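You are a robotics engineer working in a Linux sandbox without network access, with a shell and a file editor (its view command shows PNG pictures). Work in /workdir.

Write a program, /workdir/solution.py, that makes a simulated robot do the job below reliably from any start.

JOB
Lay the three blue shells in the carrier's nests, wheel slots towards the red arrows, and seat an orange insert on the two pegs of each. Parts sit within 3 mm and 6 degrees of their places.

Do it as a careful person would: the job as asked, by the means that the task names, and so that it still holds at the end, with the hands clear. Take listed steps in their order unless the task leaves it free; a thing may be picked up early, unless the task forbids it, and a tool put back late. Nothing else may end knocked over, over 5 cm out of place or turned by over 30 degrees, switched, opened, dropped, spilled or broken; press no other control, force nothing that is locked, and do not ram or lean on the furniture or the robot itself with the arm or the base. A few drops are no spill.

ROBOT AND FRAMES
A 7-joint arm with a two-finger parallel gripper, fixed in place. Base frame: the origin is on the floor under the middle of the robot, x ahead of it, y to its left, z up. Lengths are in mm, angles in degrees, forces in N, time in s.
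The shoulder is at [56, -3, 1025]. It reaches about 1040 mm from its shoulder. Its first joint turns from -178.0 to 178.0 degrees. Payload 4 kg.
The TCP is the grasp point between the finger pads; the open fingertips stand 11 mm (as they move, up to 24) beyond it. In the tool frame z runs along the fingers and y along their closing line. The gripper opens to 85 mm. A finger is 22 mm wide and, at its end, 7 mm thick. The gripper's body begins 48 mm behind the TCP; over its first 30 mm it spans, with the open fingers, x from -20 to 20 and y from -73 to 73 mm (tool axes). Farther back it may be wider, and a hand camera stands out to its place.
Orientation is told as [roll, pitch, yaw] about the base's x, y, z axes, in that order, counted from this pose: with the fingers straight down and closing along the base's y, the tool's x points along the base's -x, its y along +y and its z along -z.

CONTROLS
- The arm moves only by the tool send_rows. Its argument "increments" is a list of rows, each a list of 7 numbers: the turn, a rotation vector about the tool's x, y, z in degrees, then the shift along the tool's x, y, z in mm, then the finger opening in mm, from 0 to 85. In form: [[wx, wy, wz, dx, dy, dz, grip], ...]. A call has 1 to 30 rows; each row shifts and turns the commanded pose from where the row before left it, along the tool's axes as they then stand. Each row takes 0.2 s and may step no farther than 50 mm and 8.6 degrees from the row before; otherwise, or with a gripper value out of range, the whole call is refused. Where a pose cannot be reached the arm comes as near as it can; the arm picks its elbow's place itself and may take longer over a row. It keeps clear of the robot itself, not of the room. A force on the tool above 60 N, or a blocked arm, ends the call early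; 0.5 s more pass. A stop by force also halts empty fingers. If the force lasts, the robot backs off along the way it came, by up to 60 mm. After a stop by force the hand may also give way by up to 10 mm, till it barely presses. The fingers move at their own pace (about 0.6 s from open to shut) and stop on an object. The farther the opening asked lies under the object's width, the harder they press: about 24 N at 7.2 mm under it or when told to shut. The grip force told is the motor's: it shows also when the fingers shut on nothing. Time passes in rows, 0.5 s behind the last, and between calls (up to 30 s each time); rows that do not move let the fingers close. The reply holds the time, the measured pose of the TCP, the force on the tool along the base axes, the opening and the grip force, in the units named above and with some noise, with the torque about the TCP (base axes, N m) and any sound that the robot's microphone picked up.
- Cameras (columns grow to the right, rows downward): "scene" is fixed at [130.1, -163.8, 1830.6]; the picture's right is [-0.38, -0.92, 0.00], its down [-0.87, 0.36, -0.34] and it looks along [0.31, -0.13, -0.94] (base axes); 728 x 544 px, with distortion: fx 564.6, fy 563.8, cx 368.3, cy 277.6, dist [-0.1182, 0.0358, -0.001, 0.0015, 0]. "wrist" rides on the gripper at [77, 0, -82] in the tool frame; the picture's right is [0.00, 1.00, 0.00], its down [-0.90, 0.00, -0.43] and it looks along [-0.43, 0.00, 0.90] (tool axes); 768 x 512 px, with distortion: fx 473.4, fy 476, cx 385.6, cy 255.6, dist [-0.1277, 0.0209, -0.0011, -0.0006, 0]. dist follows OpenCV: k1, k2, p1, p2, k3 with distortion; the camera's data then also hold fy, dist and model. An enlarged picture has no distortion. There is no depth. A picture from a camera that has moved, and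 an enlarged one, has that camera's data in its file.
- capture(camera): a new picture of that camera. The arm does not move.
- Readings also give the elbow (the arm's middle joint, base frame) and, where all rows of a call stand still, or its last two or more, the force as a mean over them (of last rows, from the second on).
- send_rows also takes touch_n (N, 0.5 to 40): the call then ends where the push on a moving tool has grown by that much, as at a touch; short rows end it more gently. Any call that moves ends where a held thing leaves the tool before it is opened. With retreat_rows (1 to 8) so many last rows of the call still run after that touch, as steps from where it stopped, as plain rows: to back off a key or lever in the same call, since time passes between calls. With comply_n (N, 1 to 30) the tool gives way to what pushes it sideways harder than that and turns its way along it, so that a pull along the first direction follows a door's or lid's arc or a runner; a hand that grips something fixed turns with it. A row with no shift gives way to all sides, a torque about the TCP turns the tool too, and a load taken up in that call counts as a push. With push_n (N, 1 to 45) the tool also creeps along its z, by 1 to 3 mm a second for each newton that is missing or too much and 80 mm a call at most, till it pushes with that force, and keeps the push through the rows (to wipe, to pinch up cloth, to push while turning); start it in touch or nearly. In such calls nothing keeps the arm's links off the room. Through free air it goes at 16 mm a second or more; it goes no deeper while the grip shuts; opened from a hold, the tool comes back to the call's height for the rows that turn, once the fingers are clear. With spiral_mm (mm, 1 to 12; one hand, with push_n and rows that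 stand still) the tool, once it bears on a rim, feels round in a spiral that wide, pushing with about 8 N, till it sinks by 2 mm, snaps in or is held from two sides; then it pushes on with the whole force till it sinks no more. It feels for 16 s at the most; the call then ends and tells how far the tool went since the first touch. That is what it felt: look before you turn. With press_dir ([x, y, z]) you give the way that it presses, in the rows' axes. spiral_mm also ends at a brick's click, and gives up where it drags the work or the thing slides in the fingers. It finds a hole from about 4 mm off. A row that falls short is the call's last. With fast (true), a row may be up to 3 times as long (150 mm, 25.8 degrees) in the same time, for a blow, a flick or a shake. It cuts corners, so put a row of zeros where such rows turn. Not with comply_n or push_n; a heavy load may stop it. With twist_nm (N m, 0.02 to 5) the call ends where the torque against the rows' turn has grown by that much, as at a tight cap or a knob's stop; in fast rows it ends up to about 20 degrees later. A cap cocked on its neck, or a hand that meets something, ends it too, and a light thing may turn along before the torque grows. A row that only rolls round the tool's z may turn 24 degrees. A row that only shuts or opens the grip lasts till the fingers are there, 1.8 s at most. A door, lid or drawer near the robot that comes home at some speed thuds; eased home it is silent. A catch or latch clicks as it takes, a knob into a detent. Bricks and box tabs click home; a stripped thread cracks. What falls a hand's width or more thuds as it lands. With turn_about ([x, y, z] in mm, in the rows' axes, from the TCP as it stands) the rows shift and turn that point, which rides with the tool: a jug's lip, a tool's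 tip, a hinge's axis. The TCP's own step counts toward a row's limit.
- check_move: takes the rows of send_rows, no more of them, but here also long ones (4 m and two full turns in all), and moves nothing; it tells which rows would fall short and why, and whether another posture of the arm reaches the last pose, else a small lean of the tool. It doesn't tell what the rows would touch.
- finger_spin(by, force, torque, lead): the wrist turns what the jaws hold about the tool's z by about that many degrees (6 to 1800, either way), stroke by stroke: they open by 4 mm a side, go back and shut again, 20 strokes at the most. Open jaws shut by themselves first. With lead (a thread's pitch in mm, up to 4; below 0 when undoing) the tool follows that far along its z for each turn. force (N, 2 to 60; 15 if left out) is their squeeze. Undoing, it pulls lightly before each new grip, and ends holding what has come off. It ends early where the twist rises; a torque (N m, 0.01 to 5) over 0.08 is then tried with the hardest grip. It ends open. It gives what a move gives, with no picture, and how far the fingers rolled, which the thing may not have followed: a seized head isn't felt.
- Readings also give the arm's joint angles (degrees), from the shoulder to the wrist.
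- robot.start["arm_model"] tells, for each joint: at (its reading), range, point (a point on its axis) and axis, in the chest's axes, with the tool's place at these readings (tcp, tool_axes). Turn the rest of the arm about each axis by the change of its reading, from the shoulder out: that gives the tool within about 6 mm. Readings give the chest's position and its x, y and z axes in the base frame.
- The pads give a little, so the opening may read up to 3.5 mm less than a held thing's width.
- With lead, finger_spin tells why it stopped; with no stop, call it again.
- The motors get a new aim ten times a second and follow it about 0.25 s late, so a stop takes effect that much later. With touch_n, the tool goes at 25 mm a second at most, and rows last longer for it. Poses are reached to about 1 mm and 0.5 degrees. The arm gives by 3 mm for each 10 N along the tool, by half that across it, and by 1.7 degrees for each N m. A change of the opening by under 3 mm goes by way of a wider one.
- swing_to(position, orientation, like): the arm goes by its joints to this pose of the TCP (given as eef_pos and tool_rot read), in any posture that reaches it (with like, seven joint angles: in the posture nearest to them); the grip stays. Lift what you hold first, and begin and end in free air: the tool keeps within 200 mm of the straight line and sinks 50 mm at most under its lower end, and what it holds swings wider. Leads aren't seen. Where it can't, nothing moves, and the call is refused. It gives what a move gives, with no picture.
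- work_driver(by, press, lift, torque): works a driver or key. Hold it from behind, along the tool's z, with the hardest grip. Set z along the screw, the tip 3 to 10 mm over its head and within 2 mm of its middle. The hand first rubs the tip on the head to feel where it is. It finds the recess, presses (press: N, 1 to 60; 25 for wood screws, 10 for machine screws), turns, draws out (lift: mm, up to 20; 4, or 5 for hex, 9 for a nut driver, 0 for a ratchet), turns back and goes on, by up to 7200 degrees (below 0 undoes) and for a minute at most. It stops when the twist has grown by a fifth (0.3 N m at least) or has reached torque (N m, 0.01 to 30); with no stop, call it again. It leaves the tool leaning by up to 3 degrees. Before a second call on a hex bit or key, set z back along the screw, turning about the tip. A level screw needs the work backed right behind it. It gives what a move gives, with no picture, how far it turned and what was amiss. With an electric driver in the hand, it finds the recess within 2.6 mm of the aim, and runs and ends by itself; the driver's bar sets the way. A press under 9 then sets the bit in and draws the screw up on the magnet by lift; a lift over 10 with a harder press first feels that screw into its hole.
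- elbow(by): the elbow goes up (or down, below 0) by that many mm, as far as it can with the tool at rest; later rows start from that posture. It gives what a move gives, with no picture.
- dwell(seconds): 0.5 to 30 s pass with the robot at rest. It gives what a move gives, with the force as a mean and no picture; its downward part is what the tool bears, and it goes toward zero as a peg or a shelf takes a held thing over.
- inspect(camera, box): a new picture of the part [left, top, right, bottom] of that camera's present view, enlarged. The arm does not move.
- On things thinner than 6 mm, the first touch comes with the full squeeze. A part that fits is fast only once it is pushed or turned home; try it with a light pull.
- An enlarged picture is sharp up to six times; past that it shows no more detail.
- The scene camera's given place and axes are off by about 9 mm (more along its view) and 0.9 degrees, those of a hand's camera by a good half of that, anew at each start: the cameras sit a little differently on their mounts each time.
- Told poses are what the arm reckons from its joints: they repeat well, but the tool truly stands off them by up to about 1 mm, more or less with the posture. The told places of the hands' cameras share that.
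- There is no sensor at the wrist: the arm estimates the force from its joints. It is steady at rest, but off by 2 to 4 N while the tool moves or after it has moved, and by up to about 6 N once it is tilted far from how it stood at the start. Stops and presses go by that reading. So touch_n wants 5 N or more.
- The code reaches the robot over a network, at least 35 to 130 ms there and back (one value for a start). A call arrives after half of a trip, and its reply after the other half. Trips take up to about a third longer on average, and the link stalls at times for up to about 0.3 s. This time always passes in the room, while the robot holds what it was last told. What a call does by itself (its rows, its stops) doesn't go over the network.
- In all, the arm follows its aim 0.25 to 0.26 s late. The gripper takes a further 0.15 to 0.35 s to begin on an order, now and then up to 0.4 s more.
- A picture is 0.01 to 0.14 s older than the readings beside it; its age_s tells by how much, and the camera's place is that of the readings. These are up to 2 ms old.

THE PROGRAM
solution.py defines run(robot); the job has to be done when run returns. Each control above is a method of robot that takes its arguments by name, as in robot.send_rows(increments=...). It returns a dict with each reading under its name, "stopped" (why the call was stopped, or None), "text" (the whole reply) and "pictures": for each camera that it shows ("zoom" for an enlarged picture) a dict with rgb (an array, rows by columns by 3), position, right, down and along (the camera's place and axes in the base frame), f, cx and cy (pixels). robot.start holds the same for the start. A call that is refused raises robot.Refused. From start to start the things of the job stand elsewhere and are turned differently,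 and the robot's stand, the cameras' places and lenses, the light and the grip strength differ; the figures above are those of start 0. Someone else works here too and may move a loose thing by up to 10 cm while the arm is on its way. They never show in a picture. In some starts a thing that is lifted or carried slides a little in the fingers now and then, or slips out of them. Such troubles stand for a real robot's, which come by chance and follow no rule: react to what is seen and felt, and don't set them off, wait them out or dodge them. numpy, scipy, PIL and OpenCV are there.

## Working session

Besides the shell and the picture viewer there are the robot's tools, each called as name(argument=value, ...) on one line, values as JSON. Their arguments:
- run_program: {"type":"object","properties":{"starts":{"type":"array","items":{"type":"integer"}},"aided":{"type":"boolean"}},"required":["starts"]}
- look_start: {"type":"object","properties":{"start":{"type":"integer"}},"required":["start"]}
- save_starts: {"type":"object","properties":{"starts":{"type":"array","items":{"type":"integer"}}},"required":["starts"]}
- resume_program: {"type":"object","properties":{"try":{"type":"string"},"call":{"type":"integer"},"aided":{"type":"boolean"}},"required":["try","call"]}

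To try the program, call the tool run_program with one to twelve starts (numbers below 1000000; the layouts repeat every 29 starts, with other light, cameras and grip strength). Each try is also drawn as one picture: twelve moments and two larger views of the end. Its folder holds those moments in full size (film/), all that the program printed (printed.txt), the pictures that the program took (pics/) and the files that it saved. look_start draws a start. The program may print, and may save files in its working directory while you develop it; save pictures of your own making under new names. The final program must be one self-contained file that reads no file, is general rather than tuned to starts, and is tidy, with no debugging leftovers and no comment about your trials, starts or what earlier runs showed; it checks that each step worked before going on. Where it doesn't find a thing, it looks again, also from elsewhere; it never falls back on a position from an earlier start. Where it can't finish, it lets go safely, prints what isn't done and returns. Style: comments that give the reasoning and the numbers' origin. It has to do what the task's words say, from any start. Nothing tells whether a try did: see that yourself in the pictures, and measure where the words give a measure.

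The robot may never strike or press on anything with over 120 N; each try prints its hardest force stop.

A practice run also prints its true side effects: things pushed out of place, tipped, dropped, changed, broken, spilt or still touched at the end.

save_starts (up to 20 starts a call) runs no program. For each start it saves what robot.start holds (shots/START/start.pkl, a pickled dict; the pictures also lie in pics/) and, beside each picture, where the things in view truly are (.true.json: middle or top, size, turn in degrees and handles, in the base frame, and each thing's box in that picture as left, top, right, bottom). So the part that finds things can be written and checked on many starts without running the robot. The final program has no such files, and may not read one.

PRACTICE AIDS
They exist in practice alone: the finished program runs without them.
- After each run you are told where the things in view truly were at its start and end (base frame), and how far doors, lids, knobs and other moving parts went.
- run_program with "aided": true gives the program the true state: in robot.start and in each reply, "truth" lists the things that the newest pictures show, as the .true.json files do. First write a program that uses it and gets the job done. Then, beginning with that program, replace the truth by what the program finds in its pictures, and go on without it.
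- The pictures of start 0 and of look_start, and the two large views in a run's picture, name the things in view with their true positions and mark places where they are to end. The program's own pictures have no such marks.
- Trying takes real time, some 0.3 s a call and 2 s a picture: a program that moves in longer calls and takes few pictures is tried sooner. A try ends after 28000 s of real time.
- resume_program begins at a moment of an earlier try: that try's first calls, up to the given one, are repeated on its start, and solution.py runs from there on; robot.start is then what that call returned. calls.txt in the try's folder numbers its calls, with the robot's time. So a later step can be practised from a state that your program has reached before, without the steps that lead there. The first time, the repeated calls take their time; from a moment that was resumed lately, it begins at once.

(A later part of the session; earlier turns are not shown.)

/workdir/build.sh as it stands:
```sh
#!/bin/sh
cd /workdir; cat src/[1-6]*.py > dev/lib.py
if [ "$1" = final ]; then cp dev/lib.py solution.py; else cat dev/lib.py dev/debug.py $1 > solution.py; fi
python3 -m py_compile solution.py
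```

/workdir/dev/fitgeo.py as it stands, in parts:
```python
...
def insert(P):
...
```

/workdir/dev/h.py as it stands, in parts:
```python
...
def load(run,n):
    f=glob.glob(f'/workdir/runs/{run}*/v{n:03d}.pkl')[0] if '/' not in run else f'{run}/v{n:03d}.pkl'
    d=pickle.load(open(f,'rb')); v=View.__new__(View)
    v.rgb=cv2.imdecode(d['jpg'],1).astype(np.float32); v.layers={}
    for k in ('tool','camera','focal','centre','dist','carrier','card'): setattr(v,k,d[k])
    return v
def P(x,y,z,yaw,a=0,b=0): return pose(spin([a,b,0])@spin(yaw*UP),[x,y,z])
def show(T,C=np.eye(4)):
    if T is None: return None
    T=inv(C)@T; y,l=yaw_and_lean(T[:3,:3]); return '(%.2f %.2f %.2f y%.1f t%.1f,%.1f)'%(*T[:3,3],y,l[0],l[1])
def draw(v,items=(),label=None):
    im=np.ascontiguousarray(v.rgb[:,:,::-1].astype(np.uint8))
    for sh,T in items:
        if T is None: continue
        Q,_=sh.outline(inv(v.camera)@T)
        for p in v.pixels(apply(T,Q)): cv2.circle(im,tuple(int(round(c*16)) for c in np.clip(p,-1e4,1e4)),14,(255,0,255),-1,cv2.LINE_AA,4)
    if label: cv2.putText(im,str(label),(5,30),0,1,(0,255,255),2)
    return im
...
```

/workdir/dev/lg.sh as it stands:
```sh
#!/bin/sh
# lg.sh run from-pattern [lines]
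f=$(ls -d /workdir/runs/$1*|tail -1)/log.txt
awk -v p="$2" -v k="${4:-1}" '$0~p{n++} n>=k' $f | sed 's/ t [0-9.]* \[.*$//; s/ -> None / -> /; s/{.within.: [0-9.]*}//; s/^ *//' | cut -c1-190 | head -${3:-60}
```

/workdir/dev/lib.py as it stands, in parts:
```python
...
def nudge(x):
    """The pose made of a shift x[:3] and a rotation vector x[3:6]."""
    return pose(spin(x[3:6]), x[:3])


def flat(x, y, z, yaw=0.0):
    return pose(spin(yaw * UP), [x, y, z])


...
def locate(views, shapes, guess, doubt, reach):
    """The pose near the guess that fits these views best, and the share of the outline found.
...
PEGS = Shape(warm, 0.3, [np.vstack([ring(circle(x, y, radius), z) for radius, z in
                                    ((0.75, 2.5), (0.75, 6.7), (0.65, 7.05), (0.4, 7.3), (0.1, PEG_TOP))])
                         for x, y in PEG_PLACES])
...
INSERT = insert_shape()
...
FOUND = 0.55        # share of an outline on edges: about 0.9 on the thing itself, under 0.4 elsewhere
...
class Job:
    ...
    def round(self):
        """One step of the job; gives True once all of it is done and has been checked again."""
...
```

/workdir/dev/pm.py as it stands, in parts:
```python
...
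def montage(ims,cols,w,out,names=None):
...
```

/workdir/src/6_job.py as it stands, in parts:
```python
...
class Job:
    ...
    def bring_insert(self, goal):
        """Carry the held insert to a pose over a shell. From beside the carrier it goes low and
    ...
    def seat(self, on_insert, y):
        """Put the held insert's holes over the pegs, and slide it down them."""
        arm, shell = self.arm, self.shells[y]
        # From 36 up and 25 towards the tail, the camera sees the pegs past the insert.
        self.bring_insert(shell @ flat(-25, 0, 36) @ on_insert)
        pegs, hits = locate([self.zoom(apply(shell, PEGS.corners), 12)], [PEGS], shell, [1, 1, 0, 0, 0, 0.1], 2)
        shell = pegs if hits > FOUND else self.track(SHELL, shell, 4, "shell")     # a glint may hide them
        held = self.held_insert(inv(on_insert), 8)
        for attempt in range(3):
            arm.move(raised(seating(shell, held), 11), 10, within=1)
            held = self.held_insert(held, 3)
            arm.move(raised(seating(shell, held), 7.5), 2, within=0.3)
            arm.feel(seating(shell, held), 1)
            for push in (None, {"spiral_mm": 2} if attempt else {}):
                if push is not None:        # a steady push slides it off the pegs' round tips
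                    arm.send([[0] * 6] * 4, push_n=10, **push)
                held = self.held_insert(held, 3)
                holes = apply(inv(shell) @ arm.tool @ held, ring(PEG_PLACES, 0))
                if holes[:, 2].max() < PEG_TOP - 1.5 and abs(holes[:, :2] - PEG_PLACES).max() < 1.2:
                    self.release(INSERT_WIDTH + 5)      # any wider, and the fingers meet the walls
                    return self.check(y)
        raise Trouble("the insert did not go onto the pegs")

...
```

```bash
cd /workdir && grep -n '^>>\|^!!' runs/015_start33/log.txt | cut -c1-130 | grep -v 'take\|check\|bring' | head -60
```

```text
1:>> find_carrier 
14:>> shell_round 
28:>> lay_shell  (22.9 -341.1 -8.0 y-173.9 t-0.0,-0.3) 100.00
38:!! move the arm was stopped: stopped in row 26: the held thing left the tool; the commanded pose is now the measured one
39:>> recover 
43:>> shell_round 
55:>> lay_shell  (11.6 87.5 5.7 y-21.5 t-7.6,-1.8) -100.00
65:!! move the arm was stopped: stopped in row 9: the held thing left the tool; the commanded pose is now the measured one
66:>> recover 
70:>> shell_round 
83:>> lay_shell  (19.8 -92.4 6.7 y8.4 t5.5,-4.1) 100.00
103:>> shell_round 
117:>> lay_shell  (-88.2 -508.2 -8.7 y135.4 t0.2,-0.6) 0.00
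127:!! move the arm was stopped: stopped in row 24: the held thing left the tool; the commanded pose is now the measured one
128:>> recover 
136:>> shell_round 
150:>> lay_shell  (-32.6 -230.1 -8.7 y-90.4 t0.0,0.1) 0.00
170:>> shell_round 
184:>> fetch_shell  (88.0 -522.7 -8.0 y106.1 t-0.1,-0.2) v40 0
190:!! fetch_shell the shell is not where it was
191:>> recover 
193:>> shell_round 
207:>> fetch_shell  (122.3 -479.4 -7.8 y99.9 t-0.2,-0.2) v45 0
217:>> put_down  (-8.7 -327.0 24.8 y55.8 t-14.0,-20.7) 16
224:>> shell_round 
240:>> lay_shell  (25.7 -379.5 -8.4 y96.9 t-0.2,-0.1) -100.00
260:>> insert_round 
264:>> handle_insert  (-66.2 234.6 6.0 y-88.0 t-0.0,-0.8) v57 v56
274:>> seat  (-455.2 74.2 -749.8 y-179.7 t0.1,-0.0) 100.00
278:!! move the arm was stopped: stopped in row 9: the held thing left the tool; the commanded pose is now the measured one
279:>> recover 
296:>> insert_round 
300:>> handle_insert  (-104.4 208.3 -5.5 y-87.0 t-0.1,-23.9) v66 v65
306:>> lay_flat  (-105.4 208.4 -6.4 y-87.1 t0.0,-24.2) [0 -6 0] 0 v65
317:>> put_down  (-49.6 328.5 7.9 y-177.1 t0.0,0.0) 65.30
323:>> insert_round 
328:>> handle_insert  (-21.1 224.9 3.3 y-87.7 t0.7,-32.8) v70 v69
334:>> lay_flat  (-21.6 224.8 3.8 y-87.9 t0.8,-33.0) [0 -6 0] 0 v69
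345:>> put_down  (22.2 328.9 7.9 y-177.9 t0.0,0.0) 65.30
351:>> insert_round 
356:>> handle_insert  (-43.6 326.6 -10.4 y-99.5 t0.1,-1.0) v74 v73
366:>> seat  (-456.0 74.6 -747.4 y-179.9 t-0.1,0.1) 100.00
386:>> insert_round 
391:>> handle_insert  (57.5 235.0 7.5 y-88.9 t1.0,0.2) v83 v82
400:>> seat  (-454.8 73.9 -749.2 y-0.3 t0.2,0.3) 0.00
421:>> insert_round 
425:>> handle_insert  (28.3 327.9 -11.5 y-87.3 t0.6,-0.5) v93 v92
435:>> seat  (-455.2 74.2 -747.1 y-179.8 t0.1,0.3) -100.00
467:>> recover 
```

```bash
cd /workdir/dev && cat > t7.py <<'E'
from h import *
R='015_start43'
v=load(R,70); C=v.carrier
ims=[draw(v,[(PEGS,C@P(1.4,-100.2,0.8,-0.3,0.2,0.2))],70)]
for n,T in ((73,P(1.9,-99.3,7.7,0,-4,0.2)),(77,P(-1.5,-100.4,5.4,0.4,-4.1,0.4))):
    v=load(R,n); ims.append(draw(v,[(PEGS,C@P(0.2,-99.9,0.8,-0.3,0.2,0.2))],n))
montage(ims,3,640,'/tmp/a.png')
E
python3 t7.py; dev/lg.sh 2>/dev/null; cd ..; dev/lg.sh 015_start43 '>> seat' 22 5 | tail -15; grep -h 'PEGS' runs/015*/log.txt | cut -c1-150
```

```text
locate [v99] [PEGS] (-0.7 -100.4 0.5 y-0.2 t0.1,0.3) -> [(-0.9 -100.7 0.5 y-0.2 t0.1,0.3) 1.00]
locate [v100] [INSERT] (-26.2 -100.1 36.8 y-0.3 t0.1,0.3) -> [(-26.1 -100.8 38.3 y0.5 t3.5,1.8) 0.90]
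move (-1.3 -99.0 36.6 y179.2 t-3.9,-1.2) 10  -> (-1.0 -98.8 36.6 y179.4 t-3.8,-1.2) op 28.0 F [-0.7, 0.6, -0.1]
locate [v101] [INSERT] (-0.5 -100.4 13.6 y0.0 t-0.3,0.3) -> [(-0.3 -100.4 13.9 y-0.0 t-0.3,0.0) 0.91]
move (-1.4 -99.1 32.9 y179.2 t-3.9,-0.9) 2  -> (-1.8 -99.4 32.7 y178.9 t-3.8,-1.1) op 28.0 F [-2.0, 0.0, -1.6]
feel (-1.4 -99.1 25.4 y179.2 t-3.9,-0.9) 1  -> 2.28 (-1.4 -99.1 27.6 y179.3 t-3.8,-0.7) op 28.0 F [-2.4, 0.7, 2.8]
locate [v102] [INSERT] (-0.9 -100.7 4.9 y-0.1 t-0.2,0.5) -> [(-1.0 -100.6 4.8 y-0.2 t-0.2,0.6) 0.90]
grip 32.80  -> 32.80 (-1.3 -99.6 27.4 y179.3 t-3.7,-0.7) op 32.8 F [-3.3, -0.6, 1.2]
>> check  -100.00
move (-1.3 -99.6 76.0 y179.3 t-3.7,-0.7) 15  -> (-1.0 -99.7 75.4 y179.3 t-3.8,-0.7) op 32.8 F [-4.1, 1.1, -0.6]
move (-25.0 -100.0 76.0 y180.0 t0.0,0.0) 40  -> (-24.8 -99.6 76.7 y-179.8 t0.0,0.0) op 32.8 F [-1.3, 0.3, -1.2]
locate [v103] [SHELL] (0.0 -100.0 0.0 y0.0 t0.0,0.0) -> [(-0.8 -99.5 0.8 y0.3 t0.2,0.3) 0.83]
locate [v104] [INSERT] (-0.8 -99.5 2.8 y0.3 t0.2,0.3) -> [(-1.1 -99.9 2.6 y0.2 t0.3,-0.1) 0.99]
>> check  -100.00
move (-25.0 -100.0 76.0 y180.0 t0.0,0.0) 40  -> (-25.7 -100.3 75.3 y-179.8 t0.0,0.0) op 32.8 F [-2.1, 0.5, 0.0]
    locate [v38] [PEGS] (0.3 100.3 0.7 y0.2 t0.0,0.4) -> [(0.6 100.7 0.7 y0.2 t0.0,0.4) 1.00]
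    locate [v51] [PEGS] (0.2 -0.4 0.8 y0.1 t0.0,0.3) -> [(0.3 -0.4 0.8 y0.1 t0.0,0.3) 1.00]
    locate [v60] [PEGS] (-0.8 -99.4 0.8 y-0.2 t0.1,0.4) -> [(-1.2 -99.6 0.8 y-0.2 t0.1,0.4) 0.35]
    locate [v76] [PEGS] (-0.2 98.9 0.8 y0.1 t-0.7,0.1) -> [(-0.2 98.7 0.8 y0.0 t-0.7,0.1) 1.00]
    locate [v85] [PEGS] (-0.0 -0.4 0.9 y0.4 t-0.3,0.2) -> [(-0.1 -0.2 0.9 y0.4 t-0.3,0.2) 0.44]
    locate [v95] [PEGS] (0.2 -100.3 0.7 y-0.2 t-0.4,0.2) -> [(0.4 -100.6 0.7 y-0.2 t-0.4,0.2) 1.00]
    locate [v48] [PEGS] (-0.2 100.1 0.7 y-0.0 t0.1,0.5) -> [(-0.2 99.8 0.7 y-0.1 t0.1,0.5) 1.00]
    locate [v61] [PEGS] (-0.2 -0.4 0.6 y0.0 t0.1,0.3) -> [(-0.0 -0.6 0.6 y0.0 t0.1,0.3) 1.00]
    locate [v70] [PEGS] (0.2 -99.9 0.8 y-0.3 t0.2,0.2) -> [(1.4 -100.2 0.8 y-0.3 t0.2,0.2) 0.65]
    locate [v99] [PEGS] (-0.7 -100.4 0.5 y-0.2 t0.1,0.3) -> [(-0.9 -100.7 0.5 y-0.2 t0.1,0.3) 1.00]
```

View /tmp/a.png

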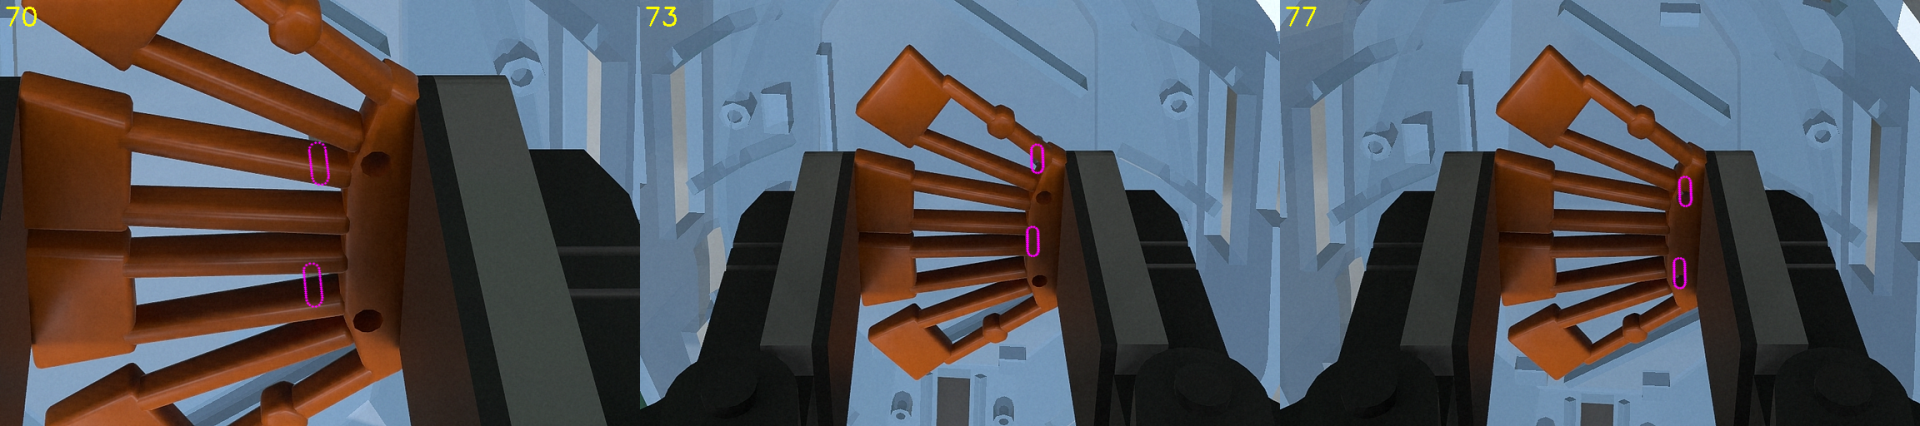

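```bash
cd /workdir && python3 - <<'E'
p='src/6_job.py'; s=open(p).read()
s=s.replace('''        # From 36 up and 25 towards the tail, the camera sees the pegs past the insert.
        self.bring_insert(shell @ flat(-25, 0, 36) @ on_insert)
''','''        # With the insert 36 up and 25 to the side away from the camera, that sees the pegs past it.
        self.bring_insert(shell @ flat(0, 0, 36) @ on_insert @ flat(-25, 0, 0))
''')
s=s.replace("shell = pegs if hits > FOUND else","shell = pegs if hits > 0.8 else")
open(p,'w').write(s)
E
./build.sh
```

```text
(no output)
```

run_program(starts=[59,60,61,63,64,65])

```text
start 59: the program ran to its end; ended at 305 s after 219 calls; force stops 0; side effects: none; picture: runs/016_start59/film.png
truly, at the start (base frame, mm): blue mouse shell middle [463.0, -374.0, 774.0], turned -1.0 degrees; orange button insert middle [438.0, 110.0, 780.0], turned -88.0 degrees; blue mouse shell middle [518.0, -475.0, 774.0], turned 178.0 degrees; orange button insert middle [500.0, 110.0, 780.0], turned -93.0 degrees; blue mouse shell middle [563.0, -619.0, 774.0], turned -52.0 degrees; orange button insert middle [562.0, 110.0, 780.0], turned -89.0 degrees
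truly, at the end (base frame, mm): blue mouse shell middle [505.0, -24.0, 786.0], turned 1.0 degrees; orange button insert middle [505.0, -25.0, 776.0], turned 1.0 degrees; blue mouse shell middle [505.0, -124.0, 786.0], turned 0.0 degrees; orange button insert middle [505.0, -124.0, 776.0], turned 0.0 degrees; blue mouse shell middle [505.0, -224.0, 786.0], turned 0.0 degrees; orange button insert middle [505.0, -224.0, 776.0], turned 0.0 degrees; shell carrier middle [505.0, -125.0, 769.0], turned -90.0 degrees; leaflet middle [677.0, -100.0, 902.0], turned -90.0 degrees; scorched mouse shell middle [680.0, 200.0, 774.0], turned 62.0 degrees; new scroll wheel middle [506.0, 320.0, 781.0], turned -90.0 degrees; mouse shell middle [868.0, -61.0, 793.0], turned 107.0 degrees; mouse shell middle [898.0, -108.0, 808.0], turned 105.0 degrees; mouse shell middle [895.0, 69.0, 777.0], turned 25.0 degrees
Setback: the shell is not where it was
Done: three shells lie in the nests, each with an insert seated on its pegs.

start 60: the program ran to its end; ended at 396 s after 294 calls; force stops 0; side effects: none; picture: runs/016_start60/film.png
truly, at the start (base frame, mm): blue mouse shell middle [184.0, -465.0, 774.0], turned -54.0 degrees; orange button insert middle [494.0, -126.0, 780.0], turned -133.0 degrees; blue mouse shell middle [111.0, -546.0, 774.0], turned -43.0 degrees; orange button insert middle [537.0, -170.0, 780.0], turned -138.0 degrees; blue mouse shell middle [5.0, -669.0, 774.0], turned 128.0 degrees; orange button insert middle [581.0, -214.0, 780.0], turned -134.0 degrees
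truly, at the end (base frame, mm): blue mouse shell middle [445.0, -268.0, 786.0], turned -45.0 degrees; orange button insert middle [446.0, -269.0, 776.0], turned -45.0 degrees; blue mouse shell middle [375.0, -339.0, 786.0], turned -45.0 degrees; orange button insert middle [375.0, -339.0, 776.0], turned -45.0 degrees; blue mouse shell middle [304.0, -410.0, 786.0], turned -45.0 degrees; orange button insert middle [304.0, -410.0, 776.0], turned -45.0 degrees; shell carrier middle [375.0, -339.0, 769.0], turned -135.0 degrees; leaflet middle [514.0, -443.0, 902.0], turned -135.0 degrees; scorched mouse shell middle [728.0, -234.0, 774.0], turned 17.0 degrees; new scroll wheel middle [690.0, -26.0, 781.0], turned -135.0 degrees; mouse shell middle [787.0, -479.0, 777.0], turned -20.0 degrees
Setback: the arm was stopped: stopped in row 5: the held thing left the tool; the commanded pose is now the measured one
Setback: the arm was stopped: stopped in row 10: the held thing left the tool; the commanded pose is now the measured one
Setback: the shell is not where it was
Setback: the arm was stopped: stopped in row 16: the held thing left the tool; the commanded pose is now the measured one
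Setback: the held insert is not where it was
Done: three shells lie in the nests, each with an insert seated on its pegs.

start 61: the program ran to its end; ended at 620 s after 481 calls; force stops 0; side effects: none; picture: runs/016_start61/film.png
truly, at the start (base frame, mm): blue mouse shell middle [464.0, -366.0, 774.0], turned -170.0 degrees; orange button insert middle [438.0, 110.0, 780.0], turned -88.0 degrees; blue mouse shell middle [567.0, -495.0, 774.0], turned -25.0 degrees; orange button insert middle [489.0, 99.0, 779.0], turned -97.0 degrees; blue mouse shell middle [544.0, -666.0, 774.0], turned 138.0 degrees; orange button insert middle [562.0, 110.0, 780.0], turned -89.0 degrees
truly, at the end (base frame, mm): blue mouse shell middle [505.0, -225.0, 786.0], turned 0.0 degrees; orange button insert middle [505.0, -24.0, 776.0], turned 1.0 degrees; blue mouse shell middle [505.0, -24.0, 786.0], turned 0.0 degrees; orange button insert middle [526.0, 100.0, 776.0], turned -151.0 degrees; blue mouse shell middle [505.0, -125.0, 786.0], turned 0.0 degrees; orange button insert middle [562.0, 110.0, 780.0], turned -89.0 degrees; shell carrier middle [505.0, -125.0, 769.0], turned -90.0 degrees
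Setback: the shell is not where it was
Setback: the arm was stopped: stopped in row 25: the held thing left the tool; the commanded pose is now the measured one
Setback: the held insert is not where it was
Setback: the fingers did not close on the part as they should
Setback: no loose insert was found
Setback: no loose insert was found
Setback: no loose insert was found
Setback: no loose insert was found
Setback: no loose insert was found
Setback: no loose insert was found
Setback: no loose insert was found
Setback: no loose insert was found
Setback: no loose insert was found
Setback: no loose insert was found
Setback: no loose insert was found
Setback: no loose insert was found
Setback: no loose insert was found
Setback: no loose insert was found
Setback: no loose insert was found
Setback: no loose insert was found
Setback: no loose insert was found
Setback: no loose insert was found
Setback: no loose insert was found
Not done: 0 of the shells are not known to lie in their nests, and 2 of the inserts are not known to be seated.

start 63: the program ran to its end; ended at 655 s after 480 calls; force stops 0; side effects: none; picture: runs/016_start63/film.png
truly, at the start (base frame, mm): blue mouse shell middle [433.0, -305.0, 774.0], turned 2.0 degrees; orange button insert middle [388.0, 160.0, 780.0], turned -88.0 degrees; blue mouse shell middle [420.0, -417.0, 774.0], turned -3.0 degrees; orange button insert middle [443.0, 149.0, 779.0], turned -102.0 degrees; blue mouse shell middle [416.0, -584.0, 774.0], turned 78.0 degrees; orange button insert middle [512.0, 160.0, 780.0], turned -89.0 degrees
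truly, at the end (base frame, mm): blue mouse shell middle [454.0, 26.0, 786.0], turned 0.0 degrees; orange button insert middle [454.0, 26.0, 776.0], turned 1.0 degrees; blue mouse shell middle [455.0, -74.0, 786.0], turned 0.0 degrees; orange button insert middle [442.0, 295.0, 762.0], turned -141.0 degrees; blue mouse shell middle [455.0, -175.0, 786.0], turned 0.0 degrees; orange button insert middle [455.0, -74.0, 776.0], turned 0.0 degrees; new scroll wheel middle [456.0, 370.0, 781.0], turned -90.0 degrees; scorched mouse shell middle [630.0, 250.0, 774.0], turned 62.0 degrees; instruction card middle [580.0, 540.0, 835.0], turned -90.0 degrees; shell carrier middle [455.0, -75.0, 769.0], turned -90.0 degrees; leaflet middle [627.0, -50.0, 902.0], turned -90.0 degrees
Setback: the arm was stopped: stopped in row 6: the held thing left the tool; the commanded pose is now the measured one
Setback: the fingers did not get down to the part
Setback: the insert is not where it was
Setback: the insert is not where it was
Setback: the insert is not where it was
Setback: the insert is not where it was
Setback: the insert is not where it was
Setback: the insert is not where it was
Setback: the insert is not where it was
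Setback: the insert is not where it was
Setback: the insert is not where it was
Setback: the insert is not where it was
Setback: the insert is not where it was
Setback: the insert is not where it was
Setback: the insert is not where it was
Setback: the insert is not where it was
Setback: the insert is not where it was
Setback: the insert is not where it was
Setback: the insert is not where it was
Setback: the insert is not where it was
Setback: the fingers did not get down to the part
Setback: the fingers did not get down to the part
Setback: the fingers did not get down to the part
Setback: the fingers did not get down to the part
Not done: 0 of the shells are not known to lie in their nests, and 1 of the inserts are not known to be seated.

start 64: the program ran to its end; ended at 285 s after 218 calls; force stops 0; side effects: none; picture: runs/016_start64/film.png
truly, at the start (base frame, mm): blue mouse shell middle [377.0, -293.0, 774.0], turned 68.0 degrees; orange button insert middle [388.0, 210.0, 780.0], turned -88.0 degrees; blue mouse shell middle [509.0, -330.0, 774.0], turned -98.0 degrees; orange button insert middle [450.0, 210.0, 780.0], turned -93.0 degrees; blue mouse shell middle [408.0, -531.0, 774.0], turned 137.0 degrees; orange button insert middle [512.0, 210.0, 780.0], turned -89.0 degrees
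truly, at the end (base frame, mm): blue mouse shell middle [455.0, 76.0, 786.0], turned 0.0 degrees; orange button insert middle [455.0, 76.0, 776.0], turned 0.0 degrees; blue mouse shell middle [455.0, -25.0, 786.0], turned 0.0 degrees; orange button insert middle [455.0, -25.0, 776.0], turned 1.0 degrees; blue mouse shell middle [455.0, -124.0, 786.0], turned 0.0 degrees; orange button insert middle [455.0, -124.0, 776.0], turned 0.0 degrees; shell carrier middle [455.0, -25.0, 769.0], turned -90.0 degrees; leaflet middle [627.0, 0.0, 902.0], turned -90.0 degrees; scorched mouse shell middle [630.0, 300.0, 774.0], turned 62.0 degrees; new scroll wheel middle [456.0, 420.0, 781.0], turned -90.0 degrees; mouse shell middle [818.0, 39.0, 793.0], turned 107.0 degrees; mouse shell middle [848.0, -8.0, 808.0], turned 105.0 degrees; mouse shell middle [845.0, 169.0, 777.0], turned 25.0 degrees
Setback: the shell is not where it was
Setback: the arm was stopped: stopped in row 10: the held thing left the tool; the commanded pose is now the measured one
Done: three shells lie in the nests, each with an insert seated on its pegs.

start 65: the program ran to its end; ended at 241 s after 180 calls; force stops 0; side effects: none; picture: runs/016_start65/film.png
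truly, at the start (base frame, mm): blue mouse shell middle [455.0, -303.0, 774.0], turned 1.0 degrees; orange button insert middle [388.0, 160.0, 780.0], turned -88.0 degrees; blue mouse shell middle [420.0, -402.0, 774.0], turned -2.0 degrees; orange button insert middle [450.0, 154.0, 780.0], turned -98.0 degrees; blue mouse shell middle [483.0, -553.0, 774.0], turned 15.0 degrees; orange button insert middle [512.0, 160.0, 780.0], turned -89.0 degrees; leaflet middle [627.0, -50.0, 902.0], turned -90.0 degrees; shell carrier middle [455.0, -75.0, 769.0], turned -90.0 degrees
truly, at the end (base frame, mm): blue mouse shell middle [455.0, 26.0, 786.0], turned 0.0 degrees; orange button insert middle [455.0, 25.0, 776.0], turned 0.0 degrees; blue mouse shell middle [454.0, -74.0, 786.0], turned 0.0 degrees; orange button insert middle [455.0, -74.0, 776.0], turned 1.0 degrees; blue mouse shell middle [454.0, -174.0, 787.0], turned 0.0 degrees; orange button insert middle [454.0, -173.0, 776.0], turned -1.0 degrees; shell carrier middle [455.0, -75.0, 769.0], turned -90.0 degrees; leaflet middle [627.0, -50.0, 902.0], turned -90.0 degrees; new scroll wheel middle [456.0, 370.0, 781.0], turned -90.0 degrees; mouse shell middle [818.0, -11.0, 793.0], turned 107.0 degrees; mouse shell middle [848.0, -58.0, 808.0], turned 105.0 degrees; mouse shell middle [845.0, 119.0, 777.0], turned 25.0 degrees
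Done: three shells lie in the nests, each with an insert seated on its pegs.
```

```bash
cd /workdir; dev/lg.sh 016_start61 '>> handle_insert' 75 2 | grep -v '^move' | cut -c1-150
```

```text
>> handle_insert  (-66.2 242.5 7.7 y-89.2 t0.0,-0.5) v62 v61
grip 37.80  -> 37.60 (-8.7 187.5 338.6 y-179.9 t2.2,-14.5) op 37.6 F [0.6, -1.1, 0.4]
locate [v63] [INSERT] (-67.1 242.8 4.9 y-89.4 t0.4,1.9) -> [(-67.2 242.4 6.1 y-89.1 t-0.2,0.1) 0.99]
fit_insert [v62 v63] [438.4, 117.5, 779.1] -> (-67.2 242.4 6.1 y-89.1 t-0.2,0.1)
>> take  (-67.2 242.4 6.1 y-89.1 t-0.2,0.1) (-67.1 242.5 27.8 y90.9 t-0.2,0.1) 12 [24.30 29.80]
feel (-67.1 242.5 27.8 y90.9 t-0.2,0.1) 2.50  -> 0.75 (-67.7 242.5 27.3 y90.9 t-0.3,-0.2) op 37.6 F [1.6, -1.4, 2.6]
grip 0  -> 28.10 (-67.2 242.6 27.5 y90.9 t-0.7,-0.0) op 28.1 F [1.4, 0.1, 1.2]
>> seat  (-504.9 125.2 -749.9 y179.9 t0.1,-0.5) 100.00
>> bring_insert  (-25.0 100.0 57.9 y179.8 t0.2,-0.1)
locate [v64] [PEGS] (-0.2 100.0 0.5 y-0.2 t0.1,0.4) -> [(-0.1 100.0 0.5 y-0.2 t0.1,0.4) 1.00]
locate [v65] [INSERT] (-25.5 99.9 36.3 y-0.1 t0.1,0.2) -> [(-26.1 99.7 35.6 y-0.2 t0.1,1.0) 0.88]
locate [v66] [INSERT] (0.1 100.3 14.3 y-0.3 t-4.0,0.7) -> [(0.3 100.3 14.5 y-0.4 t-3.9,0.3) 0.90]
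feel (0.1 101.7 25.2 y179.9 t-3.9,-0.5) 1  -> 2.53 (0.3 101.9 27.7 y180.0 t-4.0,-0.1) op 28.1 F [0.4, -1.6, 2.7]
locate [v67] [INSERT] (-0.1 100.2 5.8 y-0.2 t-4.0,0.8) -> [(-0.1 100.2 5.8 y-0.2 t-4.0,0.8) 0.90]
grip 32.80  -> 32.30 (0.3 101.4 28.2 y179.9 t-4.0,-0.1) op 32.3 F [1.7, -1.6, 2.0]
>> check  100.00
locate [v68] [SHELL] (-0.0 100.0 0.0 y-0.0 t0.0,0.0) -> [(0.1 100.8 0.6 y-0.0 t0.6,0.3) 0.81]
locate [v69] [INSERT] (0.1 100.8 2.6 y-0.0 t0.6,0.3) -> [(0.2 100.4 2.6 y0.4 t0.6,-0.3) 0.99]
>> insert_round 
locate [v71] [INSERT] (-15.3 224.9 7.6 y-96.6 t21.6,-0.7) -> [(-15.5 225.0 6.1 y-96.3 t20.0,0.2) 0.99]
fit_insert [v71] [489.1, 101.9, 774.4] -> (-15.5 225.0 6.1 y-96.3 t20.0,0.2)
>> handle_insert  (-15.5 225.0 6.1 y-96.3 t20.0,0.2) v71 v70
grip 37.80  -> 37.60 (-8.4 186.4 338.9 y179.8 t2.3,-14.6) op 37.6 F [2.9, -1.6, 0.4]
locate [v72] [INSERT] (-15.7 225.1 5.2 y-96.5 t20.7,-0.2) -> [(-15.7 224.7 5.9 y-96.7 t20.4,-0.8) 0.99]
fit_insert [v71 v72] [489.1, 100.1, 777.5] -> (-15.7 224.7 5.9 y-96.7 t20.4,-0.8)
>> lay_flat  (-15.7 224.7 5.9 y-96.7 t20.4,-0.8) [0 -6 0] 0 v70
free_spot  v70 [488.9, 99.8, 777.3] -> [488.9, 203.8, 759.4]
grip 61.83  -> 61.70 (-15.6 224.7 73.3 y83.8 t-0.1,-0.1) op 61.7 F [2.4, -1.0, 1.2]
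locate [v73] [INSERT] (-15.7 224.7 5.9 y-96.7 t20.4,-0.8) -> [(-15.4 225.0 5.7 y-96.5 t20.7,-0.2) 1.00]
>> take  (-15.7 224.7 5.9 y-96.7 t20.4,-0.8) (-21.7 225.4 13.8 y173.3 t0.0,0.0) 25 [45.83 57.30]
feel (-21.7 225.4 13.8 y173.3 t0.0,0.0) 2.50  -> 1.18 (-21.7 225.5 15.0 y173.3 t0.0,0.0) op 61.7 F [1.4, -0.9, 2.2]
grip 0  -> 18.80 (-19.7 235.2 20.6 y174.2 t0.5,-0.4) op 18.8 F [0.4, 12.1, 10.4]
grip 61.83  -> 62.00 (-19.8 235.3 20.6 y174.4 t0.4,-0.4) op 62.0 F [2.3, -2.3, -0.2]
!! take the fingers did not close on the part as they should
>> recover 
>> insert_round 
locate [v75] [INSERT] (138.2 304.7 127.1 y88.8 t-15.2,-10.7) -> [(139.0 305.4 125.3 y90.1 t-12.4,-8.3) 0.47]
fit_insert [v75] [677.8, 230.5, 774.4] -> None
locate [v78] [INSERT] (126.3 351.4 111.6 y91.3 t34.8,-26.1) -> [(124.9 351.3 115.8 y90.4 t34.3,-30.0) 0.38]
fit_insert [v78] [685.2, 227.5, 774.4] -> None
!! insert_round no loose insert was found
>> recover 
>> insert_round 
locate [v81] [INSERT] (133.5 297.5 146.1 y86.1 t-18.8,-13.9) -> [(135.1 300.0 141.0 y85.1 t-16.6,-12.4) 0.41]
fit_insert [v81] [679.7, 231.6, 774.4] -> None
locate [v84] [INSERT] (138.0 352.6 80.6 y94.7 t30.0,-6.1) -> [(138.2 352.9 80.8 y94.9 t31.4,-8.9) 0.43]
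fit_insert [v84] [677.0, 228.0, 774.4] -> None
!! insert_round no loose insert was found
```

```bash
cd /workdir && dev/lg.sh 016_start63 '>> handle_insert' 80 2 | grep -v '^move' | cut -c1-150
```

```text
>> handle_insert  (-10.3 223.7 6.5 y-100.7 t20.2,-0.3) v42 v41
grip 37.80  -> 38.10 (31.3 187.4 337.7 y179.7 t2.0,-8.3) op 38.1 F [-0.1, -0.2, -0.5]
locate [v43] [INSERT] (-10.6 223.9 5.6 y-100.7 t20.6,0.3) -> [(-10.6 223.9 5.9 y-101.0 t19.9,-0.6) 0.99]
fit_insert [v42 v43] [443.8, 149.6, 777.7] -> (-10.6 223.9 5.9 y-101.0 t19.9,-0.6)
>> lay_flat  (-10.6 223.9 5.9 y-101.0 t19.9,-0.6) [0 -6 0] 0 v41
free_spot  v41 [443.5, 149.7, 777.1] -> [443.5, 253.7, 759.2]
grip 62.07  -> 62.10 (-10.8 223.5 76.8 y79.4 t-0.1,0.0) op 62.1 F [-1.1, -0.6, -0.8]
locate [v44] [INSERT] (-10.6 223.9 5.9 y-101.0 t19.9,-0.6) -> [(-10.5 224.1 5.4 y-100.9 t20.6,-0.2) 1.00]
>> take  (-10.6 223.9 5.9 y-101.0 t19.9,-0.6) (-16.5 225.0 14.2 y169.0 t0.0,0.0) 25 [46.07 57.30]
feel (-16.5 225.0 14.2 y169.0 t0.0,0.0) 2.50  -> 1.26 (-15.8 224.6 15.2 y169.0 t-0.1,0.0) op 62.1 F [-0.1, -1.0, 1.9]
grip 0  -> 53.10 (-15.6 226.0 17.4 y169.1 t-0.0,-0.1) op 53.1 F [0.3, 0.3, 4.6]
>> put_down  (-10.2 327.9 8.5 y169.0 t0.0,0.0) 65.30
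!! move the arm was stopped: stopped in row 6: the held thing left the tool; the commanded pose is now the measured one
>> recover 
grip 0  -> 0.00 (-10.9 327.9 75.8 y169.0 t-0.4,0.1) op 0.0 F [-0.6, -0.7, 0.1]
grip 62.07  -> 62.10 (-10.9 327.9 75.8 y169.0 t-0.4,0.1) op 62.1 F [-0.6, -0.6, 0.3]
>> check  0.00
locate [v45] [SHELL] (0.0 0.0 0.0 y-0.0 t0.0,0.0) -> [(0.1 0.2 0.6 y-0.2 t0.1,0.2) 0.93]
locate [v46] [INSERT] (0.1 0.2 2.6 y-0.2 t0.1,0.2) -> [(0.1 0.2 2.6 y-0.2 t0.1,0.2) 0.00]
>> check  -100.00
locate [v47] [SHELL] (0.0 -100.0 0.0 y-0.0 t0.0,0.0) -> [(-0.1 -99.8 0.6 y-0.5 t0.1,0.3) 0.92]
locate [v48] [INSERT] (-0.1 -99.8 2.6 y-0.5 t0.1,0.3) -> [(-0.1 -99.8 2.6 y-0.5 t0.1,0.3) 0.00]
>> check  100.00
locate [v49] [SHELL] (0.0 100.0 0.0 y-0.0 t0.0,0.0) -> [(-0.3 100.3 0.5 y0.2 t0.3,0.3) 0.91]
locate [v50] [INSERT] (-0.3 100.3 2.5 y0.2 t0.3,0.3) -> [(-0.5 100.3 2.4 y0.4 t0.2,-0.4) 0.99]
>> insert_round 
locate [v52] [INSERT] (57.5 234.2 7.8 y-88.9 t-1.2,-0.7) -> [(57.3 234.3 7.2 y-89.0 t0.5,0.4) 0.98]
fit_insert [v52] [511.4, 161.8, 774.2] -> (57.3 234.3 7.2 y-89.0 t0.5,0.4)
>> handle_insert  (57.3 234.3 7.2 y-89.0 t0.5,0.4) v52 v51
grip 37.80  -> 38.10 (30.9 186.0 339.1 y179.9 t2.0,-8.3) op 38.1 F [0.3, -0.7, -0.3]
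locate [v53] [INSERT] (57.5 234.4 6.2 y-89.1 t0.7,-1.1) -> [(57.6 234.5 6.2 y-88.9 t0.4,-0.1) 0.98]
fit_insert [v52 v53] [511.4, 160.5, 778.4] -> (57.6 234.5 6.2 y-88.9 t0.4,-0.1)
>> take  (57.6 234.5 6.2 y-88.9 t0.4,-0.1) (57.5 234.4 28.0 y-88.9 t0.4,-0.1) 12 [24.30 29.80]
feel (57.5 234.4 28.0 y-88.9 t0.4,-0.1) 2.50  -> 0.52 (58.0 234.3 28.3 y-89.0 t0.3,0.0) op 38.1 F [-0.1, 0.0, -0.1]
grip 0  -> 28.00 (57.9 234.3 28.4 y-89.0 t0.8,-0.2) op 28.0 F [-1.2, -0.9, -1.5]
>> seat  (-454.7 76.4 -749.1 y-0.4 t0.1,0.4) 0.00
>> bring_insert  (25.4 0.2 58.5 y-0.4 t0.1,0.6)
locate [v54] [PEGS] (0.1 0.2 0.6 y-0.2 t0.1,0.2) -> [(0.2 -0.3 0.6 y-0.2 t0.1,0.2) 1.00]
locate [v55] [INSERT] (26.3 0.2 36.7 y-0.3 t0.1,-0.2) -> [(26.3 0.4 36.4 y-0.2 t-0.2,-0.7) 0.89]
locate [v56] [INSERT] (-0.2 -0.4 14.5 y-0.2 t-4.1,0.4) -> [(-0.1 -0.4 14.5 y-0.2 t-4.1,0.4) 0.90]
feel (0.6 1.4 26.0 y-0.5 t-3.9,1.2) 1  -> 2.43 (-0.1 1.7 28.3 y-0.4 t-4.0,1.0) op 28.0 F [0.1, -1.3, 0.8]
locate [v57] [INSERT] (-0.4 -0.0 5.8 y-0.2 t-4.4,0.1) -> [(-0.3 -0.0 5.6 y-0.1 t-4.3,-0.1) 0.90]
grip 32.80  -> 32.80 (-0.0 1.3 28.8 y-0.4 t-4.0,1.0) op 32.8 F [1.4, -2.4, 1.3]
>> check  0.00
locate [v58] [SHELL] (0.0 0.0 0.0 y-0.0 t0.0,0.0) -> [(0.1 0.7 0.7 y-0.3 t0.5,0.3) 0.82]
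locate [v59] [INSERT] (0.1 0.6 2.7 y-0.3 t0.5,0.3) -> [(0.2 0.9 2.6 y-0.4 t0.4,-0.3) 0.99]
>> insert_round 
locate [v61] [INSERT] (-13.0 369.3 -12.2 y39.1 t-2.1,-2.0) -> [(-13.9 370.4 -15.2 y39.3 t-0.4,0.2) 0.93]
fit_insert [v61] [443.5, 290.2, 774.2] -> (-13.9 370.4 -15.2 y39.3 t-0.4,0.2)
>> handle_insert  (-13.9 370.4 -15.2 y39.3 t-0.4,0.2) v61 v60
grip 37.80  -> 38.10 (31.6 187.9 337.9 y179.7 t1.9,-8.1) op 38.1 F [-0.4, -0.1, 0.1]
locate [v62] [INSERT] (-12.5 368.9 -11.3 y38.7 t-2.1,-2.6) -> [(-13.4 367.4 -15.9 y38.7 t-4.8,1.5) 0.73]
fit_insert [v61 v62] [439.6, 296.2, 756.0] -> (-13.4 367.4 -15.9 y38.7 t-4.8,1.5)
>> take  (-13.4 367.4 -15.9 y38.7 t-4.8,1.5) (-12.9 369.2 5.8 y-141.3 t-4.8,1.5) 12 [24.30 29.80]
feel (-12.9 369.2 5.8 y-141.3 t-4.8,1.5) 2.50  -> 7.50 (-11.6 369.1 13.2 y-141.5 t-4.8,1.7) op 37.6 F [0.4, -1.9, 1.5]
```

```bash
cd /workdir/dev && cat > t7.py <<'E'
from h import *
ims=[draw(load('016_start61',n),label=n) for n in (73,74,76)]+[draw(load('016_start63',n),label=n) for n in (61,62,65)]
montage(ims,3,600,'/tmp/a.png')
E
python3 t7.py; cd ..; dev/lg.sh 016_start63 '>> insert_round' 24 5 | grep -v '^move' | cut -c1-150;  dev/lg.sh 016_start61 '>> seat' 16 1 | cut -c1-170; dev/lg.sh 016_start60 '!! .*held insert' 3 1 | cut -c1-170;  grep -B8 'held insert is not' runs/016_start60/log.txt | cut -c1-150
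```

```text
>> insert_round 
locate [v64] [INSERT] (-12.2 368.7 -11.6 y39.0 t-2.3,-2.0) -> [(-13.2 370.0 -15.1 y39.3 t-0.3,0.1) 0.94]
fit_insert [v64] [444.2, 290.1, 774.2] -> (-13.2 370.0 -15.1 y39.3 t-0.3,0.1)
>> handle_insert  (-13.2 370.0 -15.1 y39.3 t-0.3,0.1) v64 v63
grip 37.80  -> 38.10 (30.2 188.0 338.6 y-179.9 t2.2,-8.3) op 38.1 F [0.2, -0.1, -0.6]
locate [v65] [INSERT] (-12.3 368.8 -11.9 y38.9 t-2.3,-2.3) -> [(-13.5 367.4 -16.3 y38.9 t-5.5,1.5) 0.74]
fit_insert [v64 v65] [440.3, 295.9, 756.1] -> (-13.5 367.4 -16.3 y38.9 t-5.5,1.5)
>> lay_flat  (-13.5 367.4 -16.3 y38.9 t-5.5,1.5) [0 -6 0] 0 v63
free_spot  v63 [440.0, 293.2, 754.9] -> [496.0, 257.2, 759.2]
grip 65.10  -> 65.90 (-12.5 369.7 51.4 y-140.6 t-0.1,-0.1) op 65.9 F [-0.1, 0.0, -0.4]
locate [v66] [INSERT] (-13.5 367.4 -16.3 y38.9 t-5.5,1.5) -> [(-15.4 370.0 -20.1 y44.0 t-15.6,2.9) 0.26]
!! lay_flat the insert is not where it was
>> recover 
>> insert_round 
locate [v68] [INSERT] (-12.6 368.4 -12.2 y39.0 t-2.2,-2.1) -> [(-13.6 369.7 -15.7 y39.4 t-0.4,0.1) 0.92]
fit_insert [v68] [444.4, 289.7, 774.2] -> (-13.6 369.7 -15.7 y39.4 t-0.4,0.1)
>> seat  (-505.1 125.3 -750.3 y179.7 t0.1,-0.2) 100.00
>> bring_insert  (-25.3 100.5 57.9 y179.6 t0.2,0.2)
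move (-66.7 235.1 45.8 y91.8 t-0.6,-0.2) 20  -> (-66.6 235.4 45.7 y91.8 t-0.6,-0.2) op 28.1 F [2.6, -2.3, -0.9]
move (-108.0 235.1 45.8 y91.8 t0.0,0.0) 20  -> (-108.5 235.2 45.8 y91.8 t0.1,-0.1) op 28.1 F [1.8, -0.4, 0.4]
move (-108.0 100.5 45.8 y179.6 t0.0,0.0) 20  -> (-106.9 100.9 45.5 y179.7 t-0.1,0.0) op 28.1 F [1.6, 1.2, 1.3]
move (-108.0 100.5 57.9 y179.6 t0.0,0.0) 20  -> (-108.8 100.0 58.1 y179.6 t-0.1,0.0) op 28.1 F [0.8, -0.7, -0.8]
move (-25.3 100.5 57.9 y179.6 t0.2,0.2) 20  -> (-25.4 100.2 57.8 y179.7 t0.3,0.1) op 28.1 F [1.8, -1.6, 0.1]
locate [v53] [PEGS] (-0.3 100.4 0.8 y-0.1 t0.1,0.4) -> [(-0.1 99.9 0.8 y-0.2 t0.1,0.4) 1.00]
locate [v54] [INSERT] (-25.1 100.2 36.8 y-0.1 t0.2,0.3) -> [(-27.7 100.8 35.9 y12.8 t-5.1,2.4) 0.32]
!! seat the held insert is not where it was
>> recover 
grip 0  -> 28.10 (-25.5 100.2 58.0 y179.7 t0.3,0.1) op 28.1 F [2.1, -1.4, 0.1]
>> put_down  (-66.7 235.1 27.7 y91.8 t-0.6,-0.2) 37.80
move (-25.5 100.2 76.0 y179.7 t0.3,0.1) 15  -> (-25.0 100.4 76.1 y179.7 t0.3,0.1) op 28.1 F [2.1, -2.0, -2.9]
move (-66.7 235.1 76.0 y91.8 t-0.6,-0.2) 25  -> (-66.8 234.8 75.9 y91.9 t-0.5,0.1) op 28.1 F [2.8, -1.3, -1.7]
move (-66.7 235.1 52.7 y91.8 t-0.6,-0.2) 15  -> (-66.8 234.9 52.9 y92.0 t-0.8,-0.3) op 28.1 F [1.5, -1.5, 0.4]
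!! seat the held insert is not where it was
>> recover 
grip 0  -> 28.00 (25.7 -100.2 59.1 y0.0 t0.0,-0.2) op 28.0 F [0.8, -0.3, 0.5]
>> bring_insert  (25.5 -100.1 58.3 y0.1 t-0.0,-0.0)
      move (57.6 234.4 45.8 y-88.9 t0.1,-0.2) 20  -> None (57.7 234.5 45.5 y-88.9 t0.1,-0.2) op 28.0 F [-0.3, 1.0, 0.4] t 295.0 [-30, 48, -14, 79, 13,
      move (-108.0 234.4 45.8 y-88.9 t0.0,0.0) 20  -> None (-107.8 234.2 46.6 y-88.9 t0.1,-0.2) op 28.0 F [0.3, -0.7, 1.1] t 297.6 [-24, 34, -14, 110,
      move (-108.0 -100.1 45.8 y0.1 t0.0,0.0) 20  -> None (-108.1 -100.1 45.3 y0.1 t-0.0,0.3) op 28.0 F [0.7, 0.7, 0.4] t 306.8 [-24, 41, 58, 120, -48
      move (-108.0 -100.1 58.3 y0.1 t0.0,0.0) 20  -> None (-107.9 -100.0 58.6 y0.1 t-0.0,0.1) op 28.0 F [-0.1, 0.3, 0.0] t 307.8 [-23, 39, 60, 119, -4
      move (25.5 -100.1 58.3 y0.1 t-0.0,-0.0) 20  -> None (24.9 -100.6 58.7 y0.0 t0.1,-0.2) op 28.0 F [0.8, -0.1, 0.5] t 310.0 [-26, 50, 57, 94, -47, 
    locate [v75] [PEGS] (-0.1 -100.6 0.7 y0.0 t-0.1,0.4) -> [(-1.1 -100.8 0.7 y0.0 t-0.1,0.4) 1.00]
    locate [v76] [INSERT] (24.6 -100.9 37.2 y-0.1 t0.1,0.2) -> [(24.5 -101.0 36.3 y1.0 t-4.0,9.7) 0.40]
!! seat the held insert is not where it was
```

View /tmp/a.png

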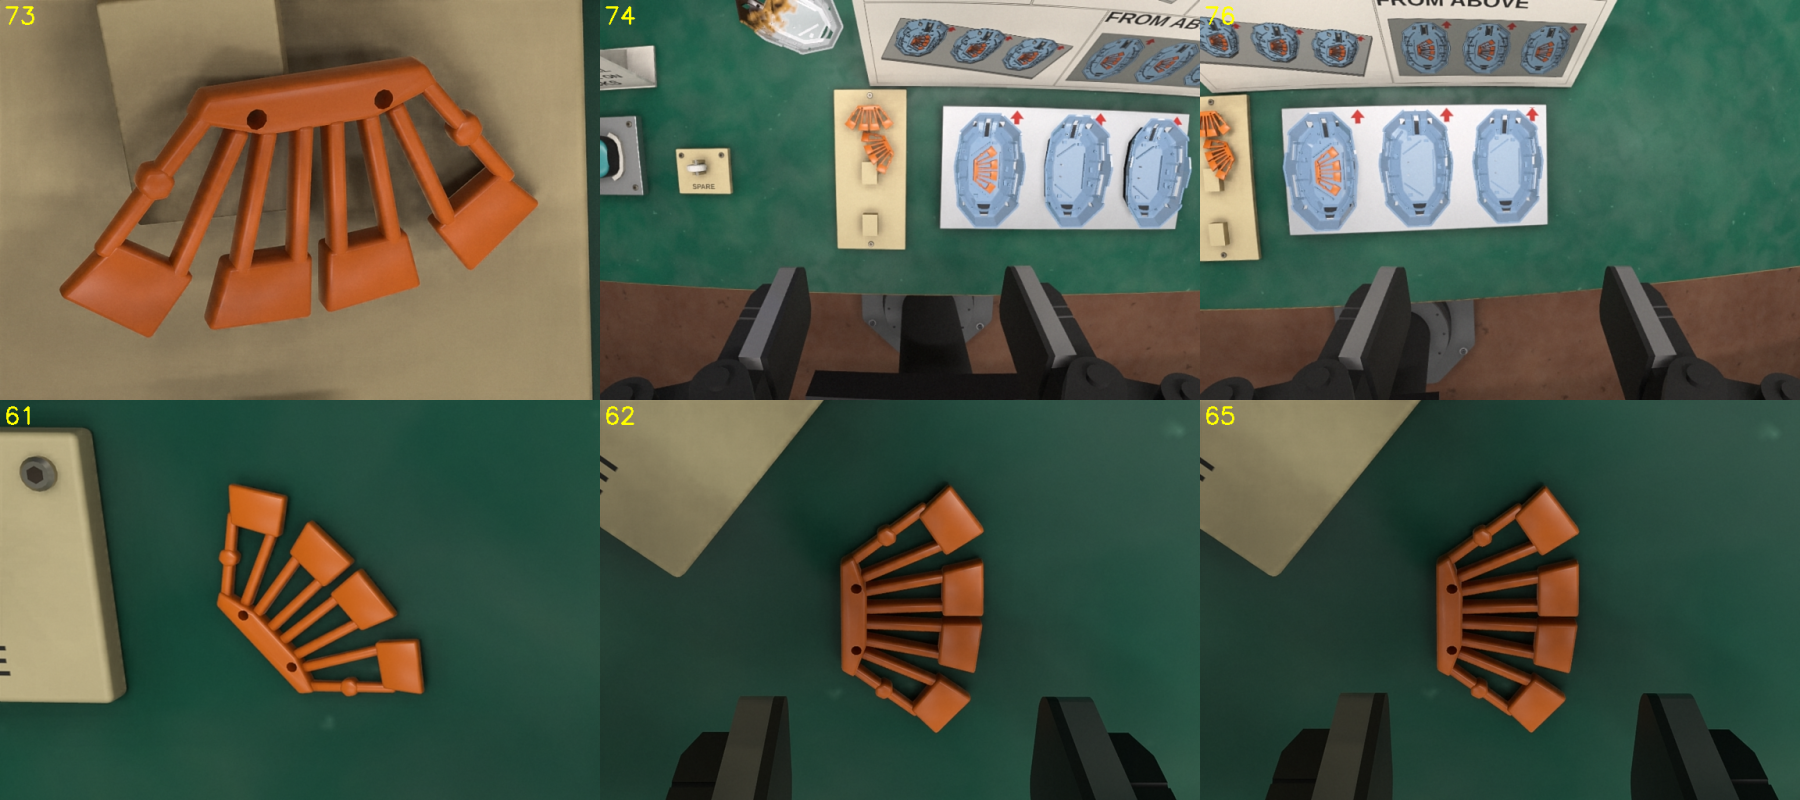

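```bash
cd /workdir/dev && ls ../runs | sed 's/_start.*//' | uniq -c | tr '\n' ' '; cat > t7.py <<'E'
from h import *
OVER=nudge([0,0,4.5,0,180,0])
ims=[]
for run,n,T in (('016_start63',61,P(-13,369,-12,39)),('016_start63',62,P(-13,369,-12,39)),('016_start63',66,P(-13,369,-12,39)),('015_start43',58,P(19.3,330,-11.2,-94)),('015_start43',59,P(19.3,330,-11.2,-94)),('015_start43',98,P(-111.5,-23.8,-12.3,72.9))):
    v=load(run,n); C=v.carrier
    for nm,G in (('up',C@T),('over',C@T@OVER)):
        F,h=locate([v],[INSERT],G,[3,3,3,10,10,5],2.5)
        F,h=locate([v],[INSERT],F,[3,3,3,10,10,5],1.5)
        print(run,n,nm,show(F if nm=='up' else F@inv(OVER),C),round(h,2))
        if n in(62,59): ims.append(draw(v,[(INSERT,F)],f'{n} {nm}'))
ims+= [draw(load('016_start61',54),label=54),draw(load('016_start60',76),label=76)]
montage(ims,2,800,'/tmp/a.png')
E
python3 t7.py
```

```text
      1 003       1 004       1 005       1 006       1 007       1 008       8 009       1 010       1 011       1 012      12 013       3 014       3 015       6 016 016_start63 61 up (-13.94 370.52 -15.50 y39.3 t-0.3,0.2) 0.93
016_start63 61 over (-12.15 367.77 -7.88 y39.1 t-0.4,-0.5) 1.0
016_start63 62 up (-13.29 367.91 -15.38 y38.2 t-2.3,1.6) 0.72
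016_start63 62 over (-12.05 369.23 -10.46 y39.1 t0.6,0.1) 0.94
016_start63 66 up (-12.97 370.31 -14.32 y39.1 t0.9,0.3) 0.84
016_start63 66 over (-11.83 368.97 -10.82 y39.1 t-0.0,-0.2) 1.0
015_start43 58 up (19.62 330.32 -11.21 y-94.0 t1.2,1.0) 0.54
015_start43 58 over (19.96 330.56 -10.99 y-94.3 t0.5,-6.3) 0.56
015_start43 59 up (19.31 329.90 -11.03 y-94.0 t0.2,0.2) 0.98
015_start43 59 over (19.48 330.79 -11.33 y-93.3 t1.5,-0.8) 0.82
015_start43 98 up (-111.45 -23.78 -12.25 y72.9 t0.2,0.1) 0.94
015_start43 98 over (-111.51 -23.33 -9.89 y73.0 t3.0,4.1) 0.75
```

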